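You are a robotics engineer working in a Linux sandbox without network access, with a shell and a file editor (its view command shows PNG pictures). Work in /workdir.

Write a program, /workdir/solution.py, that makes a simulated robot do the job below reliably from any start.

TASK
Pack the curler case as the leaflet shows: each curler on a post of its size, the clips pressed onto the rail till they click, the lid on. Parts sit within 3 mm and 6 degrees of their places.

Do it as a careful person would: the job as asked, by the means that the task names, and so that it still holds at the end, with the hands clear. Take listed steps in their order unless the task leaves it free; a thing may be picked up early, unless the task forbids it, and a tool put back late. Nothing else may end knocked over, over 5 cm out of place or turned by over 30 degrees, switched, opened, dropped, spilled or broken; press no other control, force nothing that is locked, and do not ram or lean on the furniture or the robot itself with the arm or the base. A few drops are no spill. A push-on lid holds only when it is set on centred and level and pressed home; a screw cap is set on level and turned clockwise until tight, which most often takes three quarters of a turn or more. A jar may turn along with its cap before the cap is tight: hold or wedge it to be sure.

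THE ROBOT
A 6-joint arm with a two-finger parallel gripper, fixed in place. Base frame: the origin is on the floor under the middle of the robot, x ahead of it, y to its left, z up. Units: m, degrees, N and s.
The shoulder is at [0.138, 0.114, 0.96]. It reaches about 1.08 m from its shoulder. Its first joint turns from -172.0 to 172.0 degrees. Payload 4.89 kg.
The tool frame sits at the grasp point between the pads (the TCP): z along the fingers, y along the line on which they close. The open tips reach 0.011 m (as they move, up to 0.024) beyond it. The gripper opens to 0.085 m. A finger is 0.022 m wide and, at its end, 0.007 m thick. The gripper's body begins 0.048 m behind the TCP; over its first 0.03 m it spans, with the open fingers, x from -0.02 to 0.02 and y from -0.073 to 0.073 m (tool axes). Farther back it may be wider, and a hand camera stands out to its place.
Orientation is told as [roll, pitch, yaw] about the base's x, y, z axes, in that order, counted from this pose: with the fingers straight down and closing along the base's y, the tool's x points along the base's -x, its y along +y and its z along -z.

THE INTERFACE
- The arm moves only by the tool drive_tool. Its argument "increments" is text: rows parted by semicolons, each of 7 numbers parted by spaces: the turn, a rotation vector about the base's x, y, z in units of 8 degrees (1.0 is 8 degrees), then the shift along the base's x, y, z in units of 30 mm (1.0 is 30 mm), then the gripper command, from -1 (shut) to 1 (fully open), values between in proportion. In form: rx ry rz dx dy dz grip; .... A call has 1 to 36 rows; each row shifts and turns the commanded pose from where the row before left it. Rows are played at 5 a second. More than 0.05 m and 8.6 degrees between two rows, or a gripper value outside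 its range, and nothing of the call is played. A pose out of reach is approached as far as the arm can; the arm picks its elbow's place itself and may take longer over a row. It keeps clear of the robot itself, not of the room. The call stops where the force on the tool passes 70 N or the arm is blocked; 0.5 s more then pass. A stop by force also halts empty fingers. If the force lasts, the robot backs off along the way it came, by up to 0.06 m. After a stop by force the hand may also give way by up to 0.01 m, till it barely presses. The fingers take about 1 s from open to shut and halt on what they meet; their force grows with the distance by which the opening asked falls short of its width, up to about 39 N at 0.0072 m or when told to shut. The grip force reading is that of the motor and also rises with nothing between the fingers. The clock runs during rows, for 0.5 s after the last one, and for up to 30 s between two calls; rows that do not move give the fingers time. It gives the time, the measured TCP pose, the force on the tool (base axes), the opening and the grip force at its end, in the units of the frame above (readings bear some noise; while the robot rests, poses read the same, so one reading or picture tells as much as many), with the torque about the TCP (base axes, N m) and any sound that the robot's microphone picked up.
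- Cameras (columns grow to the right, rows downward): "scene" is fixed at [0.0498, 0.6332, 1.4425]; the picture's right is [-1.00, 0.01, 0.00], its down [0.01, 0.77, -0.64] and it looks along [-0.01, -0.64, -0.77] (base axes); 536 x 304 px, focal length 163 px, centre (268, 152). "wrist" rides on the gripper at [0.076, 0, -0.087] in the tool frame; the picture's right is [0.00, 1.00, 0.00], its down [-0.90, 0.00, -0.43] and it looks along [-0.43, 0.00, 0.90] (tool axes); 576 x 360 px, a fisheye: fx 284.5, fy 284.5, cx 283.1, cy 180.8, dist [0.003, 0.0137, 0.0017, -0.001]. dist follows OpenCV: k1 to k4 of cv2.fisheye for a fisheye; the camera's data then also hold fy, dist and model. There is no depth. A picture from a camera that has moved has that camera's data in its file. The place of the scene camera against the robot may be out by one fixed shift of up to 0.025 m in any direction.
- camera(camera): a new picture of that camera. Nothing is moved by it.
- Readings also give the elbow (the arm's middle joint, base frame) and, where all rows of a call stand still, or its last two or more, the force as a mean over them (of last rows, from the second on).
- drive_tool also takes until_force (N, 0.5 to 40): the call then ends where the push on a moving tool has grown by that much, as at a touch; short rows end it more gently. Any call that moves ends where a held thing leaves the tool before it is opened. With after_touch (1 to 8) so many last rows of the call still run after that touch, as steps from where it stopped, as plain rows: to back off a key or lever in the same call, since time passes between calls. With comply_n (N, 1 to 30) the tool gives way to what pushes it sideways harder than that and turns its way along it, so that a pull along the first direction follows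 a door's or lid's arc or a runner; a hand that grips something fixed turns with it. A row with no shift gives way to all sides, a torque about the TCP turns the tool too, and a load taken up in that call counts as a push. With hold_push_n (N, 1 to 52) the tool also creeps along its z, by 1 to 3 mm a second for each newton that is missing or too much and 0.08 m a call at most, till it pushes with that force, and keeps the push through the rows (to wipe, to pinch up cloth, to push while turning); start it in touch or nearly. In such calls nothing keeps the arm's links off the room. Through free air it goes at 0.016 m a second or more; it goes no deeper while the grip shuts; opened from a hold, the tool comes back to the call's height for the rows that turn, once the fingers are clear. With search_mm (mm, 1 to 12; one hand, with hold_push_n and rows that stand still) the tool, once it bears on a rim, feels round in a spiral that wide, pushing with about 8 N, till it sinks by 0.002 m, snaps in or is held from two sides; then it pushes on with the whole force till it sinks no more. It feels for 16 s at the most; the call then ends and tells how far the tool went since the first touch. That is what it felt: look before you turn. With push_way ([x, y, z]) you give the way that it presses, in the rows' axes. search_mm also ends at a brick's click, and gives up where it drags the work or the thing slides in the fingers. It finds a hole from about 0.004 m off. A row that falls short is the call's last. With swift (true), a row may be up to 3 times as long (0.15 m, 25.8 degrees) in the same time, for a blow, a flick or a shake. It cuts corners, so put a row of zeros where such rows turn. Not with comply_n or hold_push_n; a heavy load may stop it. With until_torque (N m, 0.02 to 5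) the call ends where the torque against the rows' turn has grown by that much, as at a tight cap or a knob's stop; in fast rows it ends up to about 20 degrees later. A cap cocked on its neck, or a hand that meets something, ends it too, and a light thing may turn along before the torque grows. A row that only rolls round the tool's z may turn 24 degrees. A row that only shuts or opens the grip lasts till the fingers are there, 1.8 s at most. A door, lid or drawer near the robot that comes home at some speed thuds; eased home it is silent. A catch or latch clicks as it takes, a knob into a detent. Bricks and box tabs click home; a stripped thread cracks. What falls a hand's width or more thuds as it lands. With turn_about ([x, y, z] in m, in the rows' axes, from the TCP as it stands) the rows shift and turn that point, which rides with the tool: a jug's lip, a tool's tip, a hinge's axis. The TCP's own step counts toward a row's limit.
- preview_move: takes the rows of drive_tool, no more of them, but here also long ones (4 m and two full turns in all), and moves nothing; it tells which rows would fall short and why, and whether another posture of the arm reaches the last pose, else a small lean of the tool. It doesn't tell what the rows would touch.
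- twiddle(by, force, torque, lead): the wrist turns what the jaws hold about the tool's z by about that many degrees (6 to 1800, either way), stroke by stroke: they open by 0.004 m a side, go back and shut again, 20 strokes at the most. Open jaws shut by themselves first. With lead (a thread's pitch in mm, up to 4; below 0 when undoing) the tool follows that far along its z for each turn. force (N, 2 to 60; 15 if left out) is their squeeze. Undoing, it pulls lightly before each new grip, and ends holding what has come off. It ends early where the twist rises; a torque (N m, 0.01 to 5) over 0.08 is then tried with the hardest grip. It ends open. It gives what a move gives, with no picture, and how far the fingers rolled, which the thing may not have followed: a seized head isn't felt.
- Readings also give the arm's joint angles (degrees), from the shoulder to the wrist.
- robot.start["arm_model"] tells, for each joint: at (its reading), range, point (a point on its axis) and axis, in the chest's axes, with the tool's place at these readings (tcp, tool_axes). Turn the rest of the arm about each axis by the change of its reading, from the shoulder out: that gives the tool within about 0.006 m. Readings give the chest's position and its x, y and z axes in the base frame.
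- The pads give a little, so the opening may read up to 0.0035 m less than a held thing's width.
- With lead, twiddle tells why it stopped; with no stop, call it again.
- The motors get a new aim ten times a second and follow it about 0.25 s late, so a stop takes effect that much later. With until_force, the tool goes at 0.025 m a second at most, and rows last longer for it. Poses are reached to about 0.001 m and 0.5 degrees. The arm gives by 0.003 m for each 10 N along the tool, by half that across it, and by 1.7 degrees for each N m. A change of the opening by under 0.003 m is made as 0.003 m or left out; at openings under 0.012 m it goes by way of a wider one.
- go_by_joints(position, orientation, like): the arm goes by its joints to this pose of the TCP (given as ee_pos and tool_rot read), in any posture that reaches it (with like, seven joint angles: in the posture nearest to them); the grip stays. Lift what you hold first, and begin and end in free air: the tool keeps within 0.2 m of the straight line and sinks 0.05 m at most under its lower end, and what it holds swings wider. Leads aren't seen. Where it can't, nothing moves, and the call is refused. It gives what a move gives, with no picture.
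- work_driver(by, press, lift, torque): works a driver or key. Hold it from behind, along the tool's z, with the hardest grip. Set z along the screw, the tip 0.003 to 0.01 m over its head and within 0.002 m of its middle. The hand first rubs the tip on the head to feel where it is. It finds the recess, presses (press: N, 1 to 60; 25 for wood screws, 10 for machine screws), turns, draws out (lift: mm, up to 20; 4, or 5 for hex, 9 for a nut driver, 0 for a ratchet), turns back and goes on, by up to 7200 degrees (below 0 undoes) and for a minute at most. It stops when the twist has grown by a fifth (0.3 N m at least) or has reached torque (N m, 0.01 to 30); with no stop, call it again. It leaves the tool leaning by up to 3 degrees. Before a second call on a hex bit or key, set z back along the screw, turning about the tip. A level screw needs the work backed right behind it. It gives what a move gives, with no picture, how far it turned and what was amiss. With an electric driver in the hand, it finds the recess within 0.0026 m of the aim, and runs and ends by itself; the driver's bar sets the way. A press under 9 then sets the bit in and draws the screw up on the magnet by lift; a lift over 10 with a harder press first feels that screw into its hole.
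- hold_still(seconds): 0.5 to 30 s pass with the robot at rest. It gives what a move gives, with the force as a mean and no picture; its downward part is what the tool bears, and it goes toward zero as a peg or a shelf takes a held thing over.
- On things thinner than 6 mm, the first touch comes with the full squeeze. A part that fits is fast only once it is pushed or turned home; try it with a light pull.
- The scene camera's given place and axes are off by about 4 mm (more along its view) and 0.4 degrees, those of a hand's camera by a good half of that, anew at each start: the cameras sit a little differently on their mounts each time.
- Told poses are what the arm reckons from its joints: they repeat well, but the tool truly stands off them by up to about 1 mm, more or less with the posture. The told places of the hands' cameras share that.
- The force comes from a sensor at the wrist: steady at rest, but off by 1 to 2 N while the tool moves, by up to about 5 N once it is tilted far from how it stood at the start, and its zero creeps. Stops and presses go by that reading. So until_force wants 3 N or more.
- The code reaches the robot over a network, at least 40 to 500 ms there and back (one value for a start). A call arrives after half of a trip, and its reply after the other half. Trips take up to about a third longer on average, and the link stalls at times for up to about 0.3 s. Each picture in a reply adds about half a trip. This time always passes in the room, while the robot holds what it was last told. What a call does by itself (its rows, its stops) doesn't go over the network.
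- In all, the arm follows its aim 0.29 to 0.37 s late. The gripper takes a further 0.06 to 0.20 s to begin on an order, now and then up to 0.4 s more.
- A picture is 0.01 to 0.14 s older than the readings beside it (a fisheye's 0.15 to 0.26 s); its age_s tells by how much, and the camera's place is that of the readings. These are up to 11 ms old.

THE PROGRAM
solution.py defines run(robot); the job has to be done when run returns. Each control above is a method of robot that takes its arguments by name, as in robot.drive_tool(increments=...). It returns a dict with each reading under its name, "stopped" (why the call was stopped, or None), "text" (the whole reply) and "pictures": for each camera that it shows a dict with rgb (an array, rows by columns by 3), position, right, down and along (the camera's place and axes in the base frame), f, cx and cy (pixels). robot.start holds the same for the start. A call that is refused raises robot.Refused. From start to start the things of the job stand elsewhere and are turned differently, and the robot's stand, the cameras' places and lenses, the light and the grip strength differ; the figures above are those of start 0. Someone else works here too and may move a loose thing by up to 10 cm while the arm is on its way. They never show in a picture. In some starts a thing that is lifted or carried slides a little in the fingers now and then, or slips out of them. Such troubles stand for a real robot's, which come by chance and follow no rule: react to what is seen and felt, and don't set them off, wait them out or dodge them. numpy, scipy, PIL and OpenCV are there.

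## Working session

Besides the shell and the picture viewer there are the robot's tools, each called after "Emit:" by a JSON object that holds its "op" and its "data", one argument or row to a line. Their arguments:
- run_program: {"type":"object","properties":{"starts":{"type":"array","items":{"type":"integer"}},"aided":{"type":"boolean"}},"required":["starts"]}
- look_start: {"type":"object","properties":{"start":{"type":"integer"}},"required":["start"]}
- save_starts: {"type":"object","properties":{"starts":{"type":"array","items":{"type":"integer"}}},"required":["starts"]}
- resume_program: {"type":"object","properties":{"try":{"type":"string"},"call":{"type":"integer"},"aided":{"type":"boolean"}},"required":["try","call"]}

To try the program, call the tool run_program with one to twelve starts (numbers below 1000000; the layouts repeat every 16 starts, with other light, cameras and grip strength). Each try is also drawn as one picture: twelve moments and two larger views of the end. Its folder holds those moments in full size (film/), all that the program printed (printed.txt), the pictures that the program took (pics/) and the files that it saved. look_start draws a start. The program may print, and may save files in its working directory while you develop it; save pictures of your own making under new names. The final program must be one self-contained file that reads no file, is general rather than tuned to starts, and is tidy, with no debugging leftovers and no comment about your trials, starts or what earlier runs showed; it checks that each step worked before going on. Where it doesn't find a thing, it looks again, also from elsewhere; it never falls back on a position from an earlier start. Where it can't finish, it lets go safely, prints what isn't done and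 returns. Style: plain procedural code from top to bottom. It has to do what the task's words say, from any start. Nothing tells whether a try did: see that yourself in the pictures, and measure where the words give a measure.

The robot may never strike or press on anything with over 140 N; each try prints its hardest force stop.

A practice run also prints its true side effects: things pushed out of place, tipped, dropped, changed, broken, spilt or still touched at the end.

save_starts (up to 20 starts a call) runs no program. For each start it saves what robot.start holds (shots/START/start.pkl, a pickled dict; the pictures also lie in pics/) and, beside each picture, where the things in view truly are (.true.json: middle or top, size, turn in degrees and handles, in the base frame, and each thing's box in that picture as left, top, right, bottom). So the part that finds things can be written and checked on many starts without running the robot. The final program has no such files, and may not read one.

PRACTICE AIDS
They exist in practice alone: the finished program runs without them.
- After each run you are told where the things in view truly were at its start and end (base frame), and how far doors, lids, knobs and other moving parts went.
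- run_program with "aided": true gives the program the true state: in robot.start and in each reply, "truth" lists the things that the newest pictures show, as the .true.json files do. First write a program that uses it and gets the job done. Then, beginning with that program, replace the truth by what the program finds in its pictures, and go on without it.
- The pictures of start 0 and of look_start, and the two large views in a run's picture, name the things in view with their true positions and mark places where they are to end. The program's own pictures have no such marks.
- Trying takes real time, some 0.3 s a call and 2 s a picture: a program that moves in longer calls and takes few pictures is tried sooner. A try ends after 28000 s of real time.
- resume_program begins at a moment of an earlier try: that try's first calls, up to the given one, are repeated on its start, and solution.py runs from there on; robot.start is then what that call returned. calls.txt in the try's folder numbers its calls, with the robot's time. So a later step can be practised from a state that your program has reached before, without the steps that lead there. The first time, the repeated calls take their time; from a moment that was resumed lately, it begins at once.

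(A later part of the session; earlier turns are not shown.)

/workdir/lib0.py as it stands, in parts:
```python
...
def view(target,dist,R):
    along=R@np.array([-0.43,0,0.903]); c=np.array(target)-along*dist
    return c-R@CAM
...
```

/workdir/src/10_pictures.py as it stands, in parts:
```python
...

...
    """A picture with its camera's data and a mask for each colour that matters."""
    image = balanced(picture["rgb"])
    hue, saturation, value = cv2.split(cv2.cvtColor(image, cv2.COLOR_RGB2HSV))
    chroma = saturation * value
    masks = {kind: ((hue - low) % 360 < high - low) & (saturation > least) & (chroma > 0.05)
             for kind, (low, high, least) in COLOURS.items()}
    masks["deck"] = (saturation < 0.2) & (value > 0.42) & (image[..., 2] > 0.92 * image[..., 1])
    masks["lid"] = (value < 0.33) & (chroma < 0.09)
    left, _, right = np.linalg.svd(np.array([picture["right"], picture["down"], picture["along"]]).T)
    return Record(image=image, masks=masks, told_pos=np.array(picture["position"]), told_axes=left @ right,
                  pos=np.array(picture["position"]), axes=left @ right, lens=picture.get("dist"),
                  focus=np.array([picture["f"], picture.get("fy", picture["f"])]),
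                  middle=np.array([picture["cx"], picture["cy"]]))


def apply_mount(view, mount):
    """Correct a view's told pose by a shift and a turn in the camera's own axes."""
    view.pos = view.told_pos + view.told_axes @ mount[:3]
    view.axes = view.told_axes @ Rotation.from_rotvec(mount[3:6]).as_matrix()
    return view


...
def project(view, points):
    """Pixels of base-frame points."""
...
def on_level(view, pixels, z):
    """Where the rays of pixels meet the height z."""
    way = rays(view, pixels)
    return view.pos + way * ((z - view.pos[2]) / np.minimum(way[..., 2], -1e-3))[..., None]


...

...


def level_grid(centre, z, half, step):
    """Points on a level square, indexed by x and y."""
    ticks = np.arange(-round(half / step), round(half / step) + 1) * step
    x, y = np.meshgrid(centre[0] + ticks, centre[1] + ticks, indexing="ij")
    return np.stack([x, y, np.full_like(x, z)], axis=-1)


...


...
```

```bash
cd /workdir && cat > src/05_arm.py <<'E'


# ---------------------------------------------------------------- the arm and the room it needs

def measure_arm(start):
    """Link lengths of the arm, from the joint axes that the robot tells."""
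    model = start["arm_model"]
    points, tcp = np.add(model["point"], start["chest position"]), np.add(model["tcp"], start["chest position"])
    side, along = np.array(model["axis"][1]), np.array(model["axis"][6])
    hand_length = (tcp - points[5]) @ along
    joints = [points[1], points[3], points[4], tcp - hand_length * along]
    upper, fore, wrist = np.linalg.norm(np.cross(np.diff(joints, axis=0), side), axis=1)
    return Record(shoulder=points[0], upper=upper, fore=fore, wrist=wrist, hand=hand_length,
                  offset=(points[5] - points[0]) @ side)


def posture(arm, pos, rot):
    """The arm at one or many tool poses: is it at ease, its first and last joint angle, its links."""
    along = rot[..., 2]
    outer = pos - arm.hand * along
    out = outer - arm.shoulder
    swing = bearing(out) - np.degrees(np.arcsin(np.minimum(arm.offset / apart(outer, arm.shoulder), 1)))
    side = heading(swing + 90)
    link = np.cross(side, along)
    spread = length(link)
    link = link / spread[..., None]
    inner = outer + arm.wrist * link
    end = inner - arm.offset * side
    stretch = length(end - arm.shoulder)
    way = (end - arm.shoulder) / stretch[..., None]
    ahead = (stretch ** 2 + arm.upper ** 2 - arm.fore ** 2) / (2 * stretch)
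    rise = np.sqrt(np.maximum(arm.upper ** 2 - ahead ** 2, 0))
    elbow = arm.shoulder + way * ahead[..., None] + np.cross(way, side) * rise[..., None]
    roll = np.degrees(np.arctan2((np.cross(link, rot[..., 0]) * along).sum(-1), (link * rot[..., 0]).sum(-1)))
    links = [outer + 0.05 * along, outer, inner, (inner + end) / 2] + [end + t * (elbow - end) for t in (0, 0.25, 0.5)]
    return Record(spare=arm.upper + arm.fore - stretch, swing=swing, roll=roll, links=np.stack(links, axis=-2),
                  easy=(stretch < arm.upper + arm.fore - 0.005) & (stretch > 0.25) & (spread > 0.45)
                  & (np.abs(roll) < 168))


def tip_reach(opening):
    """How far the finger tips stand beyond the TCP."""
    return np.interp(opening, (0, 0.017, 0.03, 0.043, 0.06, 0.085), (0.0238, 0.0243, 0.0238, 0.0222, 0.0193, 0.011))


def hand_balls(opening):
    """Balls (x, y, z, radius) in the tool frame that fill the fingers, the palm and the camera."""
    half, tip = opening / 2, tip_reach(opening)
    finger = [(x, half + 0.0035, tip - 0.0035, 0.0035) for x in (-0.0075, 0, 0.0075)]
    finger += [(x, half + 0.0065, tip - back, 0.0065) for x in (-0.0045, 0.0045) for back in (0.012, 0.022, 0.032)]
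    finger += [(0, half + 0.016, tip - 0.054, 0.016), (0, 0.035 + 0.45 * half, -0.063, 0.02)]
    palm = [(0, 0, -0.068, 0.024), (0, 0, -0.1, 0.04), (0, 0, -0.14, 0.04), (0.083, 0, -0.1, 0.026),
            (-0.042, 0, -0.11, 0.022)]
    return np.array([(x, side * y, z, radius) for x, y, z, radius in finger for side in (-1, 1)] + palm)


def robot_balls(job, pos, rot, opening):
    """Base-frame middles and radii of the balls that fill the hand and the wrist."""
    balls = hand_balls(opening)
    links = posture(job.arm, pos, rot).links
    return (np.concatenate([placed(pos, rot, balls[:, :3]), links], axis=-2),
            np.concatenate([balls[:, 3], np.full(links.shape[-2], LINK_RADIUS)]))


def obstacles(job, but=None):
    """Everything known on the table, as (middle, rotation, half sizes, corner radius)."""
    solids = []
    for part in job.parts + job.seated:
        if part is but:
            continue
        solids.append((part.pos, part.rot, HALF_SIZE[part.kind], CURLER_RADIUS.get(part.kind, 0)))
        if part.kind == "lid":
            middle = part.pos - UP * (HALF_SIZE["lid"][2] + LID_HEIGHT / 2)
            solids.append((middle, part.rot, (*LID_HALF, LID_HEIGHT / 2), 0))
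    if job.case:
        blocks = [(0, 0, (*CASE_HALF, LEDGE_Z), 0), (0, 0, (*DECK_HALF, DECK_Z), 0),
                  (0, RAIL_Y, (0.122, 0.003, RAIL_Z), 0)]
        blocks += [(x, POST_Y[size], (radius, radius, POST_Z), radius)
                   for size, radius in POST_RADIUS.items() for x in POST_X]
        solids += [(in_case(job.case, x, y, 0), job.case.rot, half, radius) for x, y, half, radius in blocks]
    return solids


def clearance(solids, points, radii=0.0):
    """Least gap between the solids and each set of balls; gaps over 0.1 m count as that."""
    gap = np.full(points.shape[:-1], 0.1 + np.max(radii))
    for middle, rot, half, corner in solids:
        near = length(points - middle) < length(np.array(half)) + 0.1 + np.max(radii)
        over = np.maximum(np.abs((points[near] - middle) @ rot) - half + (corner, corner, 0), 0)
        sideways = np.maximum(np.hypot(over[:, 0], over[:, 1]) - corner, 0)
        gap[near] = np.minimum(gap[near], np.hypot(sideways, over[:, 2]))
    return np.minimum((gap - radii).min(axis=-1), 0.1)


def beyond(corners, points):
    """How far points lie outside the level outline that encloses the corners."""
    edges = ConvexHull(np.array(corners)[:, :2]).equations
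    return (points[..., :2] @ edges[:, :2].T + edges[:, 2]).max(axis=-1)


def pose_cost(job, pos, rot, opening, but=None, least=0.001):
    """How awkward tool poses are: tight, leaning, at full stretch, or out where walls may be."""
    arm = posture(job.arm, pos, rot)
    cost = np.full(len(pos), np.inf)
    points, radii = robot_balls(job, pos[arm.easy], rot[arm.easy], opening)
    gap = clearance(obstacles(job, but), points, radii)
    height = (points[..., 2] - radii - job.table)[:, radii > 0.01].min(axis=1)
    open_air = job.ground + list(job.arm.shoulder + 0.35 * heading(np.arange(0, 360, 30)))
    outside = (beyond(open_air, points) + radii - 0.2 * (points[..., 2] - job.table)).max(axis=1)
    lean = np.degrees(np.arccos(np.clip(-rot[arm.easy, 2, 2], -1, 1)))
    tight = 0.01 / np.maximum(gap, 0.001) + 0.005 / np.maximum(height, 0.001) + 0.01 / arm.spare[arm.easy]
    cost[arm.easy] = np.where((gap > least) & (height > 0.008) & (outside < 0.09),
                              tight + lean / 60 + 30 * np.maximum(outside, 0), np.inf)
    return cost + np.abs(arm.roll - job.reply["joint angles"][6]) / 300 + np.maximum(np.abs(arm.roll) - 140, 0) / 30
E
cat > src/00_head.py <<'E'
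"""Pack the heated curler set: twelve curlers, six clips, the lid.

Lengths are in metres and angles in degrees. A pose is a position and a rotation matrix in
the base frame. Everything that is known about the cell is measured at run time and kept in
the record `job`; the constants below describe only the product and the hand.
"""
from types import SimpleNamespace as Record

import cv2
import numpy as np
from scipy import ndimage
from scipy.optimize import least_squares
from scipy.spatial import ConvexHull
from scipy.spatial.transform import Rotation

UP = np.array([0.0, 0.0, 1.0])

# The case, in its own frame: x along the rail, y from the rail to the large posts, z from the table.
CASE_HALF = (0.136, 0.106)
DECK_HALF = (0.1275, 0.0975)
LEDGE_Z, DECK_Z, RAIL_Z, POST_Z = 0.034, 0.042, 0.060, 0.082
POST_X = (-0.096, -0.032, 0.032, 0.096)
POST_Y = {"large": 0.066, "medium": 0.012, "small": -0.034}
POST_RADIUS = {"large": 0.011, "medium": 0.0085, "small": 0.006}
RAIL_Y = -0.078
SLOT_X = (-0.10, -0.06, -0.02, 0.02, 0.06, 0.10)

# The loose parts. Their frames lie at their middles (the lid's in its handle), with z up when packed.
SIZES = ("large", "medium", "small")
CURLER_RADIUS = {"large": 0.0205, "medium": 0.017, "small": 0.0135}
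HALF_SIZE = {size: np.array([radius, radius, 0.030]) for size, radius in CURLER_RADIUS.items()}
HALF_SIZE.update(clip=np.array([0.013, 0.0085, 0.0185]), lid=np.array([0.035, 0.009, 0.011]))
NEEDED = {"large": 4, "medium": 4, "small": 4, "clip": 6, "lid": 1}
CURLER_HEIGHT = 0.060
DOT_RADIUS = 0.005
LID_HALF = (0.132, 0.102)
LID_HEIGHT = 0.080

# Hue range (degrees) and least saturation of each kind of part, in a balanced picture.
COLOURS = {"large": (245, 295, 0.27), "medium": (322, 364, 0.22), "small": (145, 200, 0.25), "clip": (6, 36, 0.5)}
TABLE_TINT = np.array([1.07, 1.0, 0.82])
USUAL_TABLE = 0.75

# The hand, in the tool frame.
FULL_OPENING = 0.085
FINGERS_DOWN = np.diag([-1.0, 1.0, -1.0])
CAMERA_PLACE = np.array([0.076, 0.0, -0.087])
CAMERA_AIM = np.array([-0.429, 0.0, 0.903])
LINK_RADIUS = 0.052


# ---------------------------------------------------------------- geometry

def turn(axis, degrees):
    """Rotation matrices about "x", "y" or "z", for one angle or many."""
    vectors = np.multiply.outer(degrees, np.eye(3)["xyz".index(axis)])
    return Rotation.from_rotvec(vectors, degrees=True).as_matrix()


def heading(degrees):
    angle = np.radians(degrees)
    return np.stack([np.cos(angle), np.sin(angle), 0 * angle], axis=-1)


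def bearing(vector):
    return np.degrees(np.arctan2(vector[..., 1], vector[..., 0]))


def wrap(degrees, period=360.0):
    return (degrees + period / 2) % period - period / 2


def length(vector):
    return np.linalg.norm(vector, axis=-1)


def apart(a, b):
    """Horizontal distance between points."""
    return length(np.subtract(a, b)[..., :2])


def at_height(point, z):
    return np.array([point[0], point[1], z])


def angle_between(a, b):
    return np.degrees(Rotation.from_matrix(a @ b.T).magnitude())


def hand(yaw, lean=0.0):
    """Tool rotation; the camera lies towards yaw + 180 and a positive lean raises it."""
    return turn("z", yaw) @ turn("y", lean) @ FINGERS_DOWN


def placed(pos, rot, points):
    """Base-frame places of points that ride with one pose or many."""
    return pos[..., None, :] + points @ np.swapaxes(rot, -1, -2)


def pairs(first, second):
    """Two flat arrays that hold every pairing of the given values."""
    return np.repeat(first, len(second), axis=0), np.concatenate([second] * len(first))


def in_case(case, x, y, z):
    """Base-frame place of a point given in the case's frame."""
    return case.pos + case.rot @ np.array([x, y, z])
E
cat > src/30_parts.py <<'E'


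# ---------------------------------------------------------------- finding the loose parts

def slab(half_x, *edges):
    """Corners of a solid that spans +-half_x over the given (y, z) corners."""
    return np.array([(x, y, z) for x in (-half_x, half_x) for y, z in edges])


def shape(kind):
    """A part as a list of convex pieces, each given by its corners."""
    x, y, z = HALF_SIZE[kind]
    if kind in SIZES:
        return [np.concatenate([x * heading(np.arange(0, 360, 15)) + UP * end for end in (-z, z)])]
    if kind == "lid":
        return [slab(x, (-y, -z), (y, -z), (y, z), (-y, z))]
    body = slab(x, (-0.0077, -z), (0.0077, -z), (0.0077, 0.006), (-0.0077, 0.006))
    return [body] + [slab(0.011, (0, 0.005), (side * 0.006, 0.005), (side * y, z), (side * 0.006, z))
                     for side in (-1, 1)]


def rests(kind):
    """The ways a part can rest on a level top, as (rotation, height of its middle)."""
    x, y, z = HALF_SIZE[kind]
    if kind == "lid":
        return [(np.eye(3), LID_HEIGHT + z)]
    if kind in SIZES:
        return [(np.eye(3), z), (turn("x", 90), y)]
    return [(np.eye(3), z), (turn("x", 91), y - 0.0005), (turn("y", 90), x), (turn("x", 180), z)]


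def outlines(view, pieces, pos, rot):
    """The outline of each convex piece in the picture."""
    corners = [project(view, placed(pos, rot, piece)) for piece in pieces]
    return [points[cv2.convexHull(points.astype(np.float32), returnPoints=False)[:, 0]] for points in corners]


def silhouette(view, kind, pos, rot):
    canvas = np.zeros(view.image.shape[:2], np.uint8)
    for outline in outlines(view, shape(kind), pos, rot):
        cv2.fillConvexPoly(canvas, np.round(outline * 16).astype(np.int32), 1, shift=4)
    return canvas > 0


def off_outline(view, pieces, pos, rot, pixels):
    """How many pixels the given ones lie outside (+) or inside (-) the outline of a part."""
    distances = []
    for outline in outlines(view, pieces, pos, rot):
        edges = np.roll(outline, -1, axis=0) - outline
        normals = edges[:, ::-1] * (1, -1) / (length(edges)[:, None] + 1e-9)
        distances.append((pixels @ normals.T - (outline * normals).sum(axis=1)).max(axis=1))
    return np.min(distances, axis=0)


def border(view, blob):
    """Pixels on the border of a blob, save where the hand or the picture's edge cuts it."""
    contours, _ = cv2.findContours(blob.astype(np.uint8), cv2.RETR_EXTERNAL, cv2.CHAIN_APPROX_NONE)
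    pixels = np.concatenate(contours)[:, 0] if contours else np.zeros((0, 2), int)
    return pixels[~view.blind[pixels[:, 1], pixels[:, 0]]].astype(float)


def overlap(view, blob, kind, pos, rot):
    """Shared area of a blob and a part's silhouette, as a share of their joint area."""
    drawn = silhouette(view, kind, pos, rot)
    return (drawn & blob & ~view.blind).sum() / max(((drawn | blob) & ~view.blind).sum(), 1)


def fit_blob(view, blob, kind, level):
    """The resting pose on this level that explains a blob best, or None."""
    pieces, pixels = shape(kind), border(view, blob)
    centre = np.array(ndimage.center_of_mass(blob))[::-1]
    if len(pixels) < 24:
        return None

    def misses(v, rest, height):
        return off_outline(view, pieces, at_height(v, level + height), turn("z", v[2]) @ rest, pixels)

    fits = []
    for rest, height in rests(kind):
        starts = [np.append(on_level(view, centre, level + height)[:2], yaw) for yaw in range(0, 180, 20)]
        first = min(starts, key=lambda v: np.abs(misses(v, rest, height)).sum())
        for flip in (0, 180) if kind == "clip" and abs(rest[2, 2]) < 0.5 else (0,):
            fit = least_squares(misses, first + (0, 0, flip), args=(rest, height), loss="cauchy", f_scale=0.7,
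                                x_scale=(0.001, 0.001, 3), diff_step=None, max_nfev=15, xtol=1e-4)
            fits.append((fit.cost / len(pixels), at_height(fit.x, level + height), turn("z", fit.x[2]) @ rest))
    fits.sort(key=lambda fit: fit[0])
    miss, pos, rot = fits[0]
    return Record(kind=kind, pos=pos, rot=rot, miss=miss, lead=fits[1][0] / miss if fits[1:] else 9,
                  overlap=overlap(view, blob, kind, pos, rot))
E
python3 - <<'E'
import re
s=open('/workdir/src/10_pictures.py').read()
s=s.replace('def make_view(picture, opening=None):','def make_view(picture):').replace('masks["dark"] =','masks["lid"] =')
s=s.replace('lens=picture.get("dist"), opening=opening,','lens=picture.get("dist"),')
s=s.replace('''def level_grid(''','''def blind_spots(view, balls, radii):
    """Mask of the picture's rim and of what the given balls hide."""
    canvas = np.ones(view.image.shape[:2], np.uint8)
    canvas[2:-2, 2:-2] = 0
    for middle, radius in zip(balls, radii):
        if (middle - view.pos) @ view.axes[:, 2] > radius:
            pixel = np.round(project(view, middle)).astype(int)
            cv2.circle(canvas, pixel.tolist(), int(pixels_across(view, radius + 0.002, middle)), 1, -1)
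    return canvas > 0


def level_grid(''')
s=s.replace('''def pixels_across(view, length, point):
    return length * view.focus[0] / np.linalg.norm(point - view.pos)''','''def pixels_across(view, size, point):
    return size * view.focus[0] / length(point - view.pos)''')
open('/workdir/src/10_pictures.py','w').write(s)
s=open('/workdir/src/20_case.py').read().replace('"dark"','"lid"')
open('/workdir/src/20_case.py','w').write(s)
E
cat > t8.py <<'E'
import pickle,json,os,time,glob
for f in sorted(glob.glob('src/[0123]*.py')): exec(open(f).read())
np.set_printoptions(linewidth=200,precision=2,suppress=True)
cal=np.load('cal3.npy')
st=pickle.load(open('shots/3/start.pkl','rb')); arm=measure_arm(st); print(arm)
print(posture(arm,np.array([0.4873, 0.4718, 0.8262]),hand(109.0)))
def mk(p,op):
    v=apply_mount(make_view(p),cal); R=Rotation.from_euler('xyz',p['tool_rot'],degrees=True).as_matrix()@FINGERS_DOWN
    b=hand_balls(op); v.blind=blind_spots(v,placed(np.array(p['ee_pos']),R,b[:,:3]),b[:,3]); return v
ims=[]
for run,tags in (('003',['clip','over']),('005',['clip_standing','clip_pre']),('007',['lid'])):
  for p in pickle.load(open(f'runs/{run}_start3/pics.pkl','rb')):
    if 'dist' not in p or not any(p['tag'].startswith(t) for t in tags): continue
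    v=mk(p,.085 if run!='005' else .045); o=p['rgb'].copy(); o[v.blind]//=2; o[v.blind,2]+=80
    kind='lid' if run=='007' else 'clip'
    lab,n=ndimage.label(ndimage.binary_fill_holes(v.masks[kind]&~v.blind))
    for i in range(1,n+1):
        b=lab==i
        if b.sum()<60 or b.sum()>9000: continue
        t=time.time(); f=fit_blob(v,b,kind,.7402)
        if f is None: continue
        print(p['tag'],b.sum(),f.pos*1000,f.rot[:,2],round(float(bearing(f.rot[:,0])),1),'miss %.2f lead %.2f iou %.2f t %.2f'%(f.miss,f.lead,f.overlap,time.time()-t))
        for ol in outlines(v,shape(kind),f.pos,f.rot): cv2.polylines(o,[np.round(ol*16).astype(np.int32)],True,(0,255,0),1,cv2.LINE_AA,4)
    ims.append(o)
ims=ims[::2]+ims[-1:]
cv2.imwrite('v/a.png',np.vstack([np.hstack(ims[i:i+3]) for i in range(0,9,3)])[:,:,::-1])
E
python3 t8.py
```

```text
namespace(shoulder=array([0.06, 0.  , 0.96]), upper=np.float64(0.42502180693513836), fore=np.float64(0.3920030025699911), wrist=np.float64(0.09998306670610169), hand=np.float64(0.24198416000000023), offset=np.float64(0.13401892))
namespace(spare=np.float64(0.283718781869132), swing=np.float64(35.68464815269385), roll=np.float64(-73.31535184730616), links=array([[0.49, 0.47, 1.02],
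       [0.49, 0.47, 1.07],
       [0.41, 0.41, 1.07],
       [0.45, 0.36, 1.07],
       [0.48, 0.3 , 1.07],
       [0.42, 0.26, 1.13],
       [0.36, 0.22, 1.19]]), easy=np.True_)
over 470 [407.11 530.71 748.2 ] [ 0.99 -0.17 -0.02] 80.3 miss 0.06 lead 2.67 iou 0.95 t 0.05
over 457 [430.67 379.19 748.2 ] [ 0.77 -0.63 -0.02] 50.8 miss 0.08 lead 2.21 iou 0.93 t 0.05
over 365 [471.   712.95 748.2 ] [-0.91 -0.4  -0.02] -66.1 miss 0.08 lead 1.26 iou 0.92 t 0.05
over 294 [481.91 819.1  748.2 ] [ 0.67  0.74 -0.02] 137.9 miss 0.10 lead 1.16 iou 0.90 t 0.04
over 233 [479.08 923.35 748.2 ] [-0.99 -0.13 -0.02] -82.3 miss 0.09 lead 1.59 iou 0.88 t 0.05
over 426 [548.17 587.   748.2 ] [ 0.68 -0.73 -0.02] 43.1 miss 0.06 lead 2.64 iou 0.95 t 0.05
over 126 [929.32 539.97 748.2 ] [-0.32  0.95 -0.02] -161.2 miss 0.45 lead 1.01 iou 0.36 t 0.06
over 72 [915.69 318.19 753.2 ] [-0.39 -0.92  0.  ] -113.1 miss 0.30 lead 1.55 iou 0.16 t 0.06
clip113 79 [378.25 537.58 753.2 ] [0.64 0.77 0.  ] 49.9 miss 0.20 lead 2.03 iou 0.06 t 0.06
clip113 69 [381.25 548.12 753.2 ] [-0.85 -0.52  0.  ] -148.7 miss 0.40 lead 1.00 iou 0.03 t 0.06
clip113 4125 [470.57 712.38 748.2 ] [-0.92 -0.4  -0.02] -66.6 miss 0.15 lead 2.75 iou 0.96 t 0.07
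clip113 1828 [481.33 818.83 748.2 ] [ 0.66  0.75 -0.02] 138.7 miss 0.20 lead 1.93 iou 0.93 t 0.07
clip68 3589 [547.3  587.49 748.2 ] [ 0.68 -0.73 -0.02] 42.8 miss 0.12 lead 3.42 iou 0.97 t 0.05
clip68 4162 [470.98 713.   748.2 ] [-0.92 -0.39 -0.02] -66.8 miss 0.14 lead 3.33 iou 0.97 t 0.07
clip68 1573 [481.54 819.29 748.2 ] [ 0.65  0.76 -0.02] 139.6 miss 0.31 lead 1.37 iou 0.94 t 0.06
clip23 1154 [418.39 534.44 758.7 ] [ 0.  0. -1.] 95.8 miss 0.54 lead 1.07 iou 0.77 t 0.07
clip23 3967 [471.77 712.69 748.2 ] [-0.92 -0.38 -0.02] -67.5 miss 0.16 lead 2.42 iou 0.96 t 0.08
clip23 2037 [547.45 587.   748.2 ] [ 0.67 -0.74 -0.02] 42.0 miss 0.14 lead 2.62 iou 0.96 t 0.06
clip23 229 [479.55 805.78 753.2 ] [-0.78  0.63  0.  ] 141.2 miss 0.44 lead 1.23 iou 0.53 t 0.07
clip23 627 [465.17 902.7  753.2 ] [0.22 0.98 0.  ] 77.3 miss 0.46 lead 1.06 iou 0.55 t 0.06
clip23 79 [698.73 505.2  748.2 ] [ 0.45  0.89 -0.02] 153.1 miss 0.26 lead 1.15 iou 0.08 t 0.06
clip-22 763 [474.45 894.94 748.2 ] [-0.59  0.81 -0.02] -144.1 miss 0.74 lead 1.02 iou 0.28 t 0.07
clip-22 3085 [482.   819.36 748.2 ] [ 0.66  0.75 -0.02] 138.4 miss 0.09 lead 3.76 iou 0.97 t 0.06
clip-22 4199 [471.66 712.42 748.2 ] [-0.92 -0.39 -0.02] -67.4 miss 0.14 lead 3.05 iou 0.97 t 0.07
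clip-22 1609 [406.7  531.19 748.2 ] [ 1.   -0.09 -0.02] 85.1 miss 0.20 lead 1.77 iou 0.92 t 0.07
clip-22 1043 [549.56 586.3  748.2 ] [-0.53  0.85 -0.02] -147.8 miss 0.38 lead 1.02 iou 0.74 t 0.06
clip-67 4600 [481.94 818.68 748.2 ] [ 0.67  0.75 -0.02] 138.3 miss 0.30 lead 1.89 iou 0.98 t 0.07
clip-67 4195 [470.91 712.5  748.2 ] [-0.93 -0.37 -0.02] -68.4 miss 0.17 lead 2.74 iou 0.96 t 0.06
clip-67 104 [445.68 623.17 748.2 ] [-0.27  0.96 -0.02] -164.3 miss 0.25 lead 1.16 iou 0.03 t 0.06
clip-67 388 [549.1  586.05 748.2 ] [-0.65  0.76 -0.02] -139.6 miss 0.49 lead 1.23 iou 0.86 t 0.07
clip-112 2578 [482.1  804.95 753.2 ] [ 0.75 -0.66  0.  ] -41.1 miss 0.48 lead 1.24 iou 0.71 t 0.05
clip-112 4227 [471.7  712.59 748.2 ] [-0.92 -0.39 -0.02] -67.3 miss 0.28 lead 1.73 iou 0.93 t 0.06
clip-112 64 [394.07 677.7  758.7 ] [ 0. -0. -1.] 48.7 miss 0.25 lead 1.01 iou 0.02 t 0.06
clip-112 93 [375.37 653.56 748.2 ] [ 0.51  0.86 -0.02] 149.2 miss 0.27 lead 1.14 iou 0.04 t 0.06
clip_pre 108 [1077.08  430.54  748.2 ] [ 0.37  0.93 -0.02] 158.1 miss 0.32 lead 1.05 iou 0.51 t 0.06
clip_pre 1306 [478.92 921.77 748.2 ] [-0.98 -0.17 -0.02] -80.0 miss 0.13 lead 2.14 iou 0.94 t 0.05
clip_pre 2284 [481.14 818.35 748.2 ] [ 0.67  0.75 -0.02] 138.2 miss 0.14 lead 2.60 iou 0.95 t 0.05
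clip_pre 2833 [530.37 635.92 748.2 ] [ 0.42 -0.91 -0.02] 25.1 miss 0.18 lead 2.08 iou 0.96 t 0.07
clip_pre 3838 [470.27 711.65 748.2 ] [-0.91 -0.4  -0.02] -66.1 miss 0.23 lead 1.80 iou 0.94 t 0.08
clip_pre 75 [515.56 629.33 753.2 ] [0.96 0.29 0.  ] 17.0 miss 0.24 lead 1.04 iou 0.02 t 0.07
clip_standing 1529 [479.4  921.93 748.2 ] [-0.98 -0.18 -0.02] -79.8 miss 0.15 lead 1.30 iou 0.93 t 0.05
clip_standing 2139 [481.95 818.83 748.2 ] [ 0.67  0.74 -0.02] 137.7 miss 0.07 lead 4.29 iou 0.97 t 0.06
clip_standing 2276 [531.13 636.24 748.2 ] [ 0.46 -0.89 -0.02] 27.5 miss 0.46 lead 1.07 iou 0.88 t 0.09
clip_standing 1558 [451.67 703.33 758.7 ] [0. 0. 1.] 120.9 miss 0.30 lead 1.16 iou 0.89 t 0.06
clip_standing 249 [420.91 548.38 753.2 ] [-0.38 -0.92  0.  ] -112.4 miss 0.52 lead 1.05 iou 0.24 t 0.06
clip_standing 392 [425.72 381.37 748.2 ] [-0.59  0.8  -0.02] -143.6 miss 0.46 lead 1.01 iou 0.65 t 0.06
clip_standing 195 [ 281.17 -157.97  753.2 ] [0.97 0.23 0.  ] 13.0 miss 0.35 lead 1.13 iou 0.72 t 0.06
clip_standing45 4173 [531.57 629.35 748.2 ] [-0.06 -1.   -0.02] -3.5 miss 1.02 lead 1.02 iou 0.59 t 0.10
clip_standing45 81 [484.13 588.33 753.2 ] [0.84 0.55 0.  ] 33.3 miss 0.30 lead 1.07 iou 0.02 t 0.07
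clip_standing45 1080 [409.16 535.98 753.2 ] [-1.   -0.03  0.  ] -178.5 miss 0.53 lead 1.04 iou 0.59 t 0.08
clip_standing45 1986 [451.01 702.4  758.7 ] [0. 0. 1.] 125.4 miss 0.35 lead 1.33 iou 0.87 t 0.06
clip_standing45 1853 [481.63 818.89 748.2 ] [ 0.69  0.73 -0.02] 136.7 miss 0.15 lead 1.89 iou 0.95 t 0.06
clip_standing45 1048 [479.16 922.44 748.2 ] [-0.98 -0.2  -0.02] -78.7 miss 0.08 lead 2.93 iou 0.94 t 0.06
clip_standing90 2949 [530.41 637.61 748.2 ] [ 0.45 -0.9  -0.02] 26.5 miss 0.30 lead 1.27 iou 0.95 t 0.06
clip_standing90 123 [411.95 564.51 753.2 ] [-0.91 -0.42  0.  ] -155.1 miss 0.40 lead 1.08 iou 0.06 t 0.06
clip_standing90 1556 [451.41 701.75 758.7 ] [0. 0. 1.] 120.5 miss 0.36 lead 1.03 iou 0.84 t 0.05
lid0 558 [584.7  620.28 831.2 ] [0. 0. 1.] 157.8 miss 0.84 lead 9.00 iou 0.27 t 0.01
lid0 208 [331.54 788.71 831.2 ] [0. 0. 1.] 144.3 miss 0.71 lead 9.00 iou 0.29 t 0.01
lid0 438 [619.35 624.91 831.2 ] [0. 0. 1.] 158.7 miss 0.76 lead 9.00 iou 0.12 t 0.01
lid0 1482 [669.76 792.57 831.2 ] [0. 0. 1.] 13.4 miss 0.31 lead 9.00 iou 0.87 t 0.01
lid0 196 [902.94 586.25 831.2 ] [0. 0. 1.] -12.3 miss 0.44 lead 9.00 iou 0.27 t 0.01
lid0 1097 [ 767.87 1494.09  831.2 ] [0. 0. 1.] -52.7 miss 1.43 lead 9.00 iou 0.10 t 0.01
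lid0 500 [ 434.11 2045.11  831.2 ] [0. 0. 1.] 97.0 miss 1.41 lead 9.00 iou 0.09 t 0.01
lid0 767 [2131.15  843.43  831.2 ] [0. 0. 1.] -83.4 miss 1.45 lead 9.00 iou 0.07 t 0.01
lid0 725 [1559.91 1166.75  831.2 ] [0. 0. 1.] 119.6 miss 1.22 lead 9.00 iou 0.17 t 0.01
lid0 169 [-45674.8  204531.97    831.2 ] [0. 0. 1.] 179.5 miss 1.27 lead 9.00 iou 0.00 t 0.01
lid0 85 [1483.56 1461.34  831.2 ] [0. 0. 1.] 129.6 miss 0.15 lead 9.00 iou 0.88 t 0.01
lid1 2929 [539.26 666.83 831.2 ] [0. 0. 1.] 2.6 miss 0.93 lead 9.00 iou 0.68 t 0.01
lid1 215 [484.65 947.64 831.2 ] [0. 0. 1.] 51.3 miss 0.50 lead 9.00 iou 0.06 t 0.01
lid1 408 [589.8  680.17 831.2 ] [0. 0. 1.] 137.1 miss 0.76 lead 9.00 iou 0.12 t 0.01
lid1 1304 [666.91 793.   831.2 ] [0. 0. 1.] 6.7 miss 0.39 lead 9.00 iou 0.82 t 0.01
lid1 92 [728.71 647.13 831.2 ] [0. 0. 1.] -18.3 miss 0.39 lead 9.00 iou 0.09 t 0.01
lid1 84 [819.68 371.7  831.2 ] [0. 0. 1.] 107.9 miss 0.45 lead 9.00 iou 0.09 t 0.01
lid1 539 [903.37 583.6  831.2 ] [0. 0. 1.] 162.7 miss 0.60 lead 9.00 iou 0.61 t 0.01
lid1 924 [5136.23 -321.28  831.2 ] [0. 0. 1.] 99.8 miss 1.65 lead 9.00 iou 0.02 t 0.01
lid1 872 [4245.08 3192.17  831.2 ] [0. 0. 1.] -84.3 miss 1.62 lead 9.00 iou 0.01 t 0.01
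lid1 700 [ 6457.78 -3148.72   831.2 ] [0. 0. 1.] 45.0 miss 1.64 lead 9.00 iou 0.01 t 0.01
lid1 700 [ 85587.96 111294.24    831.2 ] [0. 0. 1.] 162.6 miss 1.58 lead 9.00 iou 0.00 t 0.01
lid1 169 [ 64184.23 123412.16    831.2 ] [0. 0. 1.] -38.7 miss 2.08 lead 9.00 iou 0.00 t 0.01
lid1 84 [139973.51    522.86    831.2 ] [0. 0. 1.] -69.5 miss 1.02 lead 9.00 iou 0.00 t 0.01
lid1 101 [131956.76  47354.16    831.2 ] [0. 0. 1.] -93.5 miss 1.06 lead 9.00 iou 0.00 t 0.01
lid2 109 [563.83 614.68 831.2 ] [0. 0. 1.] -167.1 miss 0.57 lead 9.00 iou 0.02 t 0.01
lid2 380 [543.62 590.58 831.2 ] [0. 0. 1.] -1.8 miss 1.00 lead 9.00 iou 0.10 t 0.01
lid2 2473 [668.41 790.62 831.2 ] [0. 0. 1.] 9.1 miss 0.25 lead 9.00 iou 0.91 t 0.01
lid2 997 [-840.52 2948.81  831.2 ] [0. 0. 1.] 60.2 miss 1.60 lead 9.00 iou 0.03 t 0.01
lid2 67 [1010.98 1347.1   831.2 ] [0. 0. 1.] 63.9 miss 0.34 lead 9.00 iou 0.64 t 0.01
lid2 628 [-35309.33  28169.92    831.2 ] [0. 0. 1.] 69.0 miss 1.58 lead 9.00 iou 0.00 t 0.01
lid2 1066 [ 77385.23 119805.8     831.2 ] [0. 0. 1.] -179.2 miss 1.61 lead 9.00 iou 0.00 t 0.01
lid2 543 [ 8880.17 36756.9    831.2 ] [0. 0. 1.] 7.6 miss 1.40 lead 9.00 iou 0.00 t 0.01
lid2 169 [-127187.51   61335.61     831.2 ] [0. 0. 1.] -119.9 miss 2.04 lead 9.00 iou 0.00 t 0.01
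lid2 130 [  -787.11 142322.07    831.2 ] [0. 0. 1.] -160.7 miss 1.04 lead 9.00 iou 0.01 t 0.01
lid2 61 [-47535.74 133878.52    831.2 ] [0. 0. 1.] -142.9 miss 0.82 lead 9.00 iou 0.02 t 0.01
lid3 3608 [522.18 688.89 831.2 ] [0. 0. 1.] 133.7 miss 0.98 lead 9.00 iou 0.46 t 0.01
lid3 194 [491.6  853.97 831.2 ] [0. 0. 1.] 72.9 miss 0.73 lead 9.00 iou 0.02 t 0.01
lid3 902 [636.01 788.55 831.2 ] [0. 0. 1.] 99.6 miss 0.95 lead 9.00 iou 0.20 t 0.01
lid3 728 [28180.51 43567.19   831.2 ] [0. 0. 1.] -131.7 miss 2.32 lead 9.00 iou 0.00 t 0.01
lid3 602 [ 40549.66 -30822.07    831.2 ] [0. 0. 1.] -126.0 miss 2.31 lead 9.00 iou 0.00 t 0.00
lid3 871 [ 48731.7  -12258.73    831.2 ] [0. 0. 1.] -95.1 miss 2.30 lead 9.00 iou 0.00 t 0.01
lid3 753 [40835.89 31032.08   831.2 ] [0. 0. 1.] -56.1 miss 2.30 lead 9.00 iou 0.00 t 0.01
lid3 169 [17859.19 47151.64   831.2 ] [0. 0. 1.] 42.1 miss 2.51 lead 9.00 iou 0.00 t 0.01
lid3 92 [49539.54   -12.29   831.2 ] [0. 0. 1.] -0.6 miss 2.44 lead 9.00 iou 0.00 t 0.00
lid3 109 [46387.21 20685.88   831.2 ] [0. 0. 1.] -73.0 miss 2.44 lead 9.00 iou 0.00 t 0.00
```

View /workdir/v/a.png

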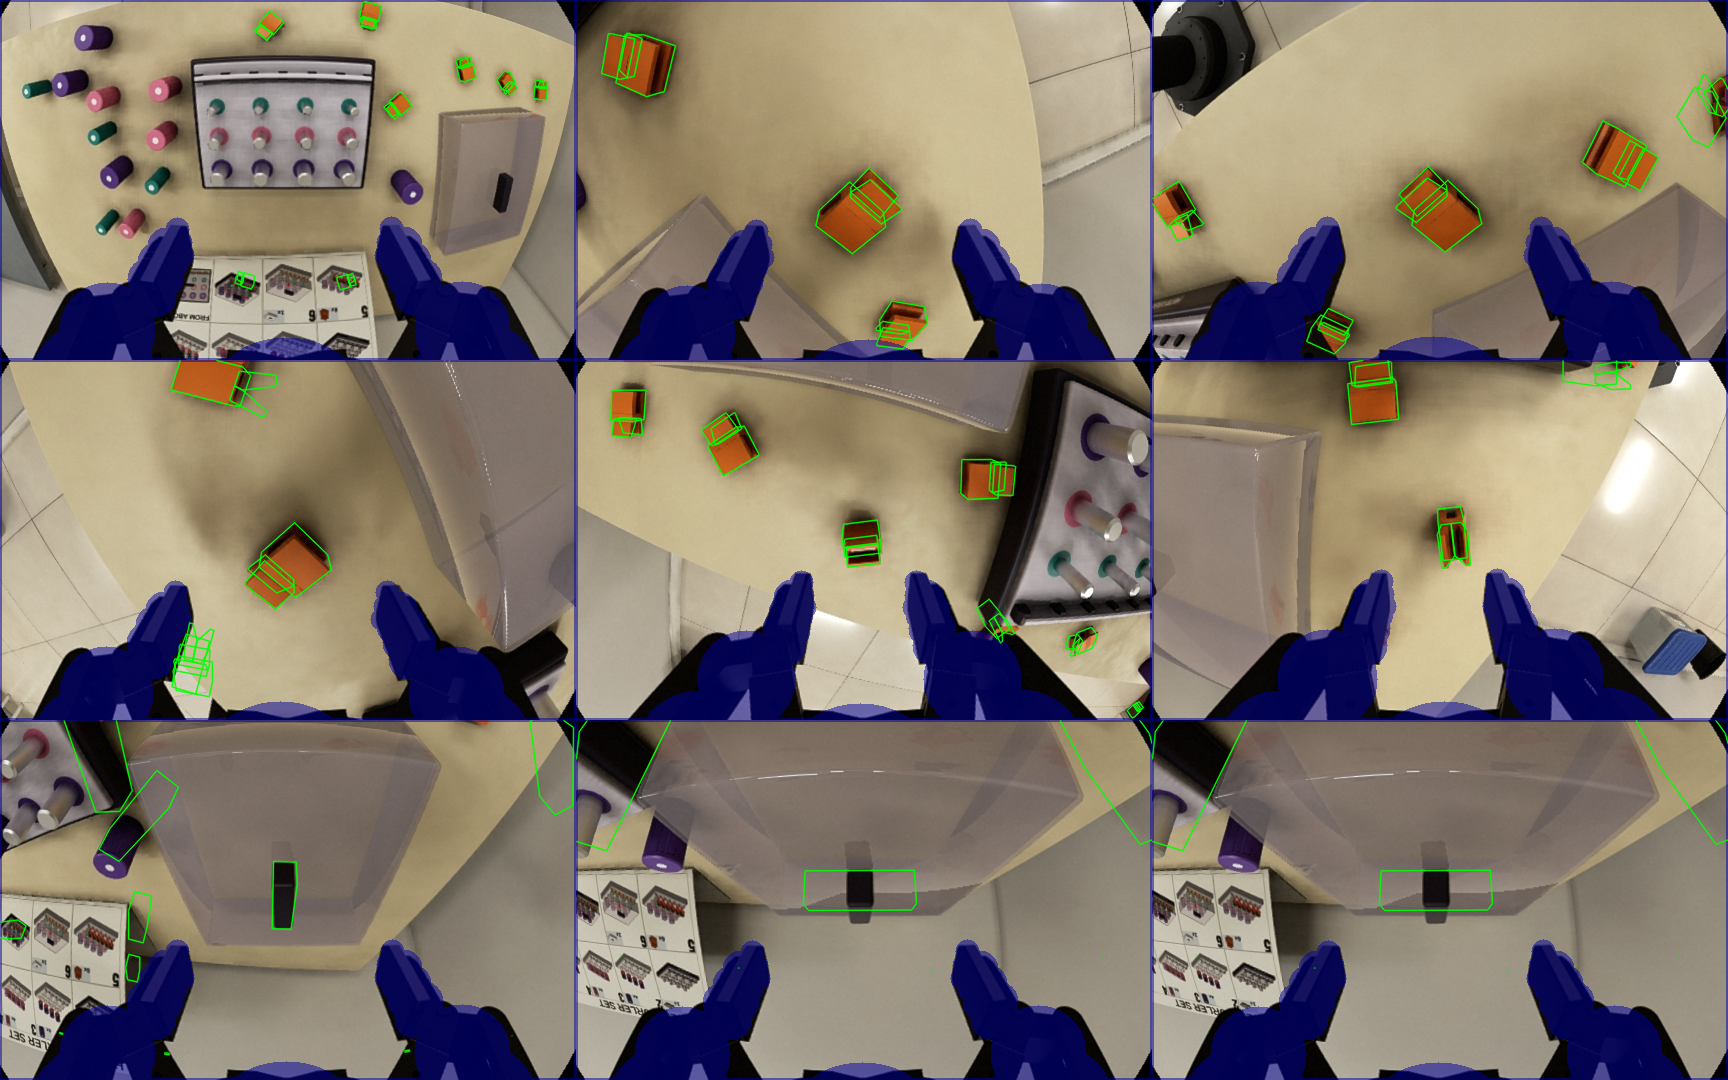

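```bash
cd /workdir && cat > t9.py <<'E'
exec(open('t8.py').read().split('ims=[]')[0])
def blob_at(v,kind,X):
    m=v.masks[kind]&~v.blind
    lab,n=ndimage.label(ndimage.binary_fill_holes(m)); u=np.round(project(v,X)).astype(int); i=lab[u[1],u[0]]
    if i==0: return None
    b=lab==i
    if kind=='clip':
        h=cv2.fillConvexPoly(np.zeros(b.shape,np.uint8),cv2.convexHull(np.argwhere(b)[:,::-1].astype(np.int32)),1)>0
        b=ndimage.binary_fill_holes(b|(h&(v.image.max(2)<0.3)))
    return b
P7=[p for p in pickle.load(open('runs/007_start3/pics.pkl','rb')) if p['tag'][:3]=='lid']
P4=[p for p in pickle.load(open('runs/004_start3/pics.pkl','rb')) if p['tag'][:3]=='lid']
crops=[]
for P,X in ((P7,[.669,.794,.83]),(P4,[.669,.794,.83])):
  obs=[]
  for p in P:
    v=mk(p,.085); b=blob_at(v,'lid',np.array(X))
    u=np.round(project(v,np.array(X))).astype(int)
    if b is None: print('none',p['tag']); continue
    obs.append((v,border(v,b))); o=np.clip(v.image*400,0,255).astype(np.uint8); 
    for q in obs[-1][1][::3].astype(int): o[q[1],q[0]]=(0,255,0)
    crops.append(cv2.resize(cv2.getRectSubPix(o,(140,140),tuple(map(float,u))),None,fx=2.5,fy=2.5))
  def res(x):
    pc=[slab(x[4],(-x[5],-x[6]),(x[5],-x[6]),(x[5],x[6]),(-x[5],x[6]))]
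    return np.concatenate([off_outline(v,pc,x[:3],turn('z',x[3]),px)+0.5 for v,px in obs])
  s=least_squares(res,[*X,9,.035,.009,.011],loss='cauchy',f_scale=.5,x_scale=[.001]*3+[1]+[.001]*3); print(len(obs),s.x*1000,np.median(np.abs(s.fun)))
while len(crops)%5: crops.append(crops[0]*0)
cv2.imwrite('v/a.png',np.vstack([np.hstack(crops[i:i+5]) for i in range(0,len(crops),5)])[:,:,::-1])
def pcs(d):
    bx,by,z,zb,wx,w0,w1,zt=d
    return [slab(bx,(-by,-z),(by,-z),(by,zb),(-by,zb))]+[slab(wx,(0,zb-.001),(s*w0,zb-.001),(s*w1,zt),(s*(w1-.0025),zt)) for s in(-1,1)]
A=[];B=[]
for p in pickle.load(open('runs/003_start3/pics.pkl','rb')):
    if p['tag'][:4]=='clip': v=mk(p,.085); A.append((v,border(v,blob_at(v,'clip',np.array([.471,.7125,.748])))))
for p in pickle.load(open('runs/005_start3/pics.pkl','rb')):
    if p['tag'][:13]=='clip_standing': v=mk(p,.045); B.append((v,border(v,blob_at(v,'clip',np.array([.4515,.7025,.768])))))
def res(x):
    pc=pcs(np.r_[x[8:10],.0185,x[10:]])
    return np.concatenate([off_outline(v,pc,x[:3],turn('z',x[3])@turn('x',x[4]),px) for v,px in A]+[off_outline(v,pc,np.r_[x[5:7],.7587],turn('z',x[7]),px) for v,px in B])
s=least_squares(res,[.471,.7125,.748,-67,91,.4515,.7025,120,.013,.0077,.006,.011,.006,.0085,.0185],loss='cauchy',f_scale=.5,x_scale=[.001]*3+[1,1,.001,.001,1]+[.001]*7); print(s.x*1000,np.median(np.abs(s.fun)))
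E
python3 t9.py
```

```text
namespace(shoulder=array([0.06, 0.  , 0.96]), upper=np.float64(0.42502180693513836), fore=np.float64(0.3920030025699911), wrist=np.float64(0.09998306670610169), hand=np.float64(0.24198416000000023), offset=np.float64(0.13401892))
namespace(spare=np.float64(0.283718781869132), swing=np.float64(35.68464815269385), roll=np.float64(-73.31535184730616), links=array([[0.49, 0.47, 1.02],
       [0.49, 0.47, 1.07],
       [0.41, 0.41, 1.07],
       [0.45, 0.36, 1.07],
       [0.48, 0.3 , 1.07],
       [0.42, 0.26, 1.13],
       [0.36, 0.22, 1.19]]), easy=np.True_)
4 [ 669.77  793.95  828.6  9104.62   33.84    8.03   11.81] 0.20202792988044393
9 [ 669.65  794.17  827.94 9052.8    33.55    8.03   11.55] 0.29373617891545933
[   471.07    712.59    748.48 -67122.72  91824.93    450.87    702.15 122931.15     12.75      8.52      6.2      10.88      5.99      7.52     18.71] 0.5971931604576355
```

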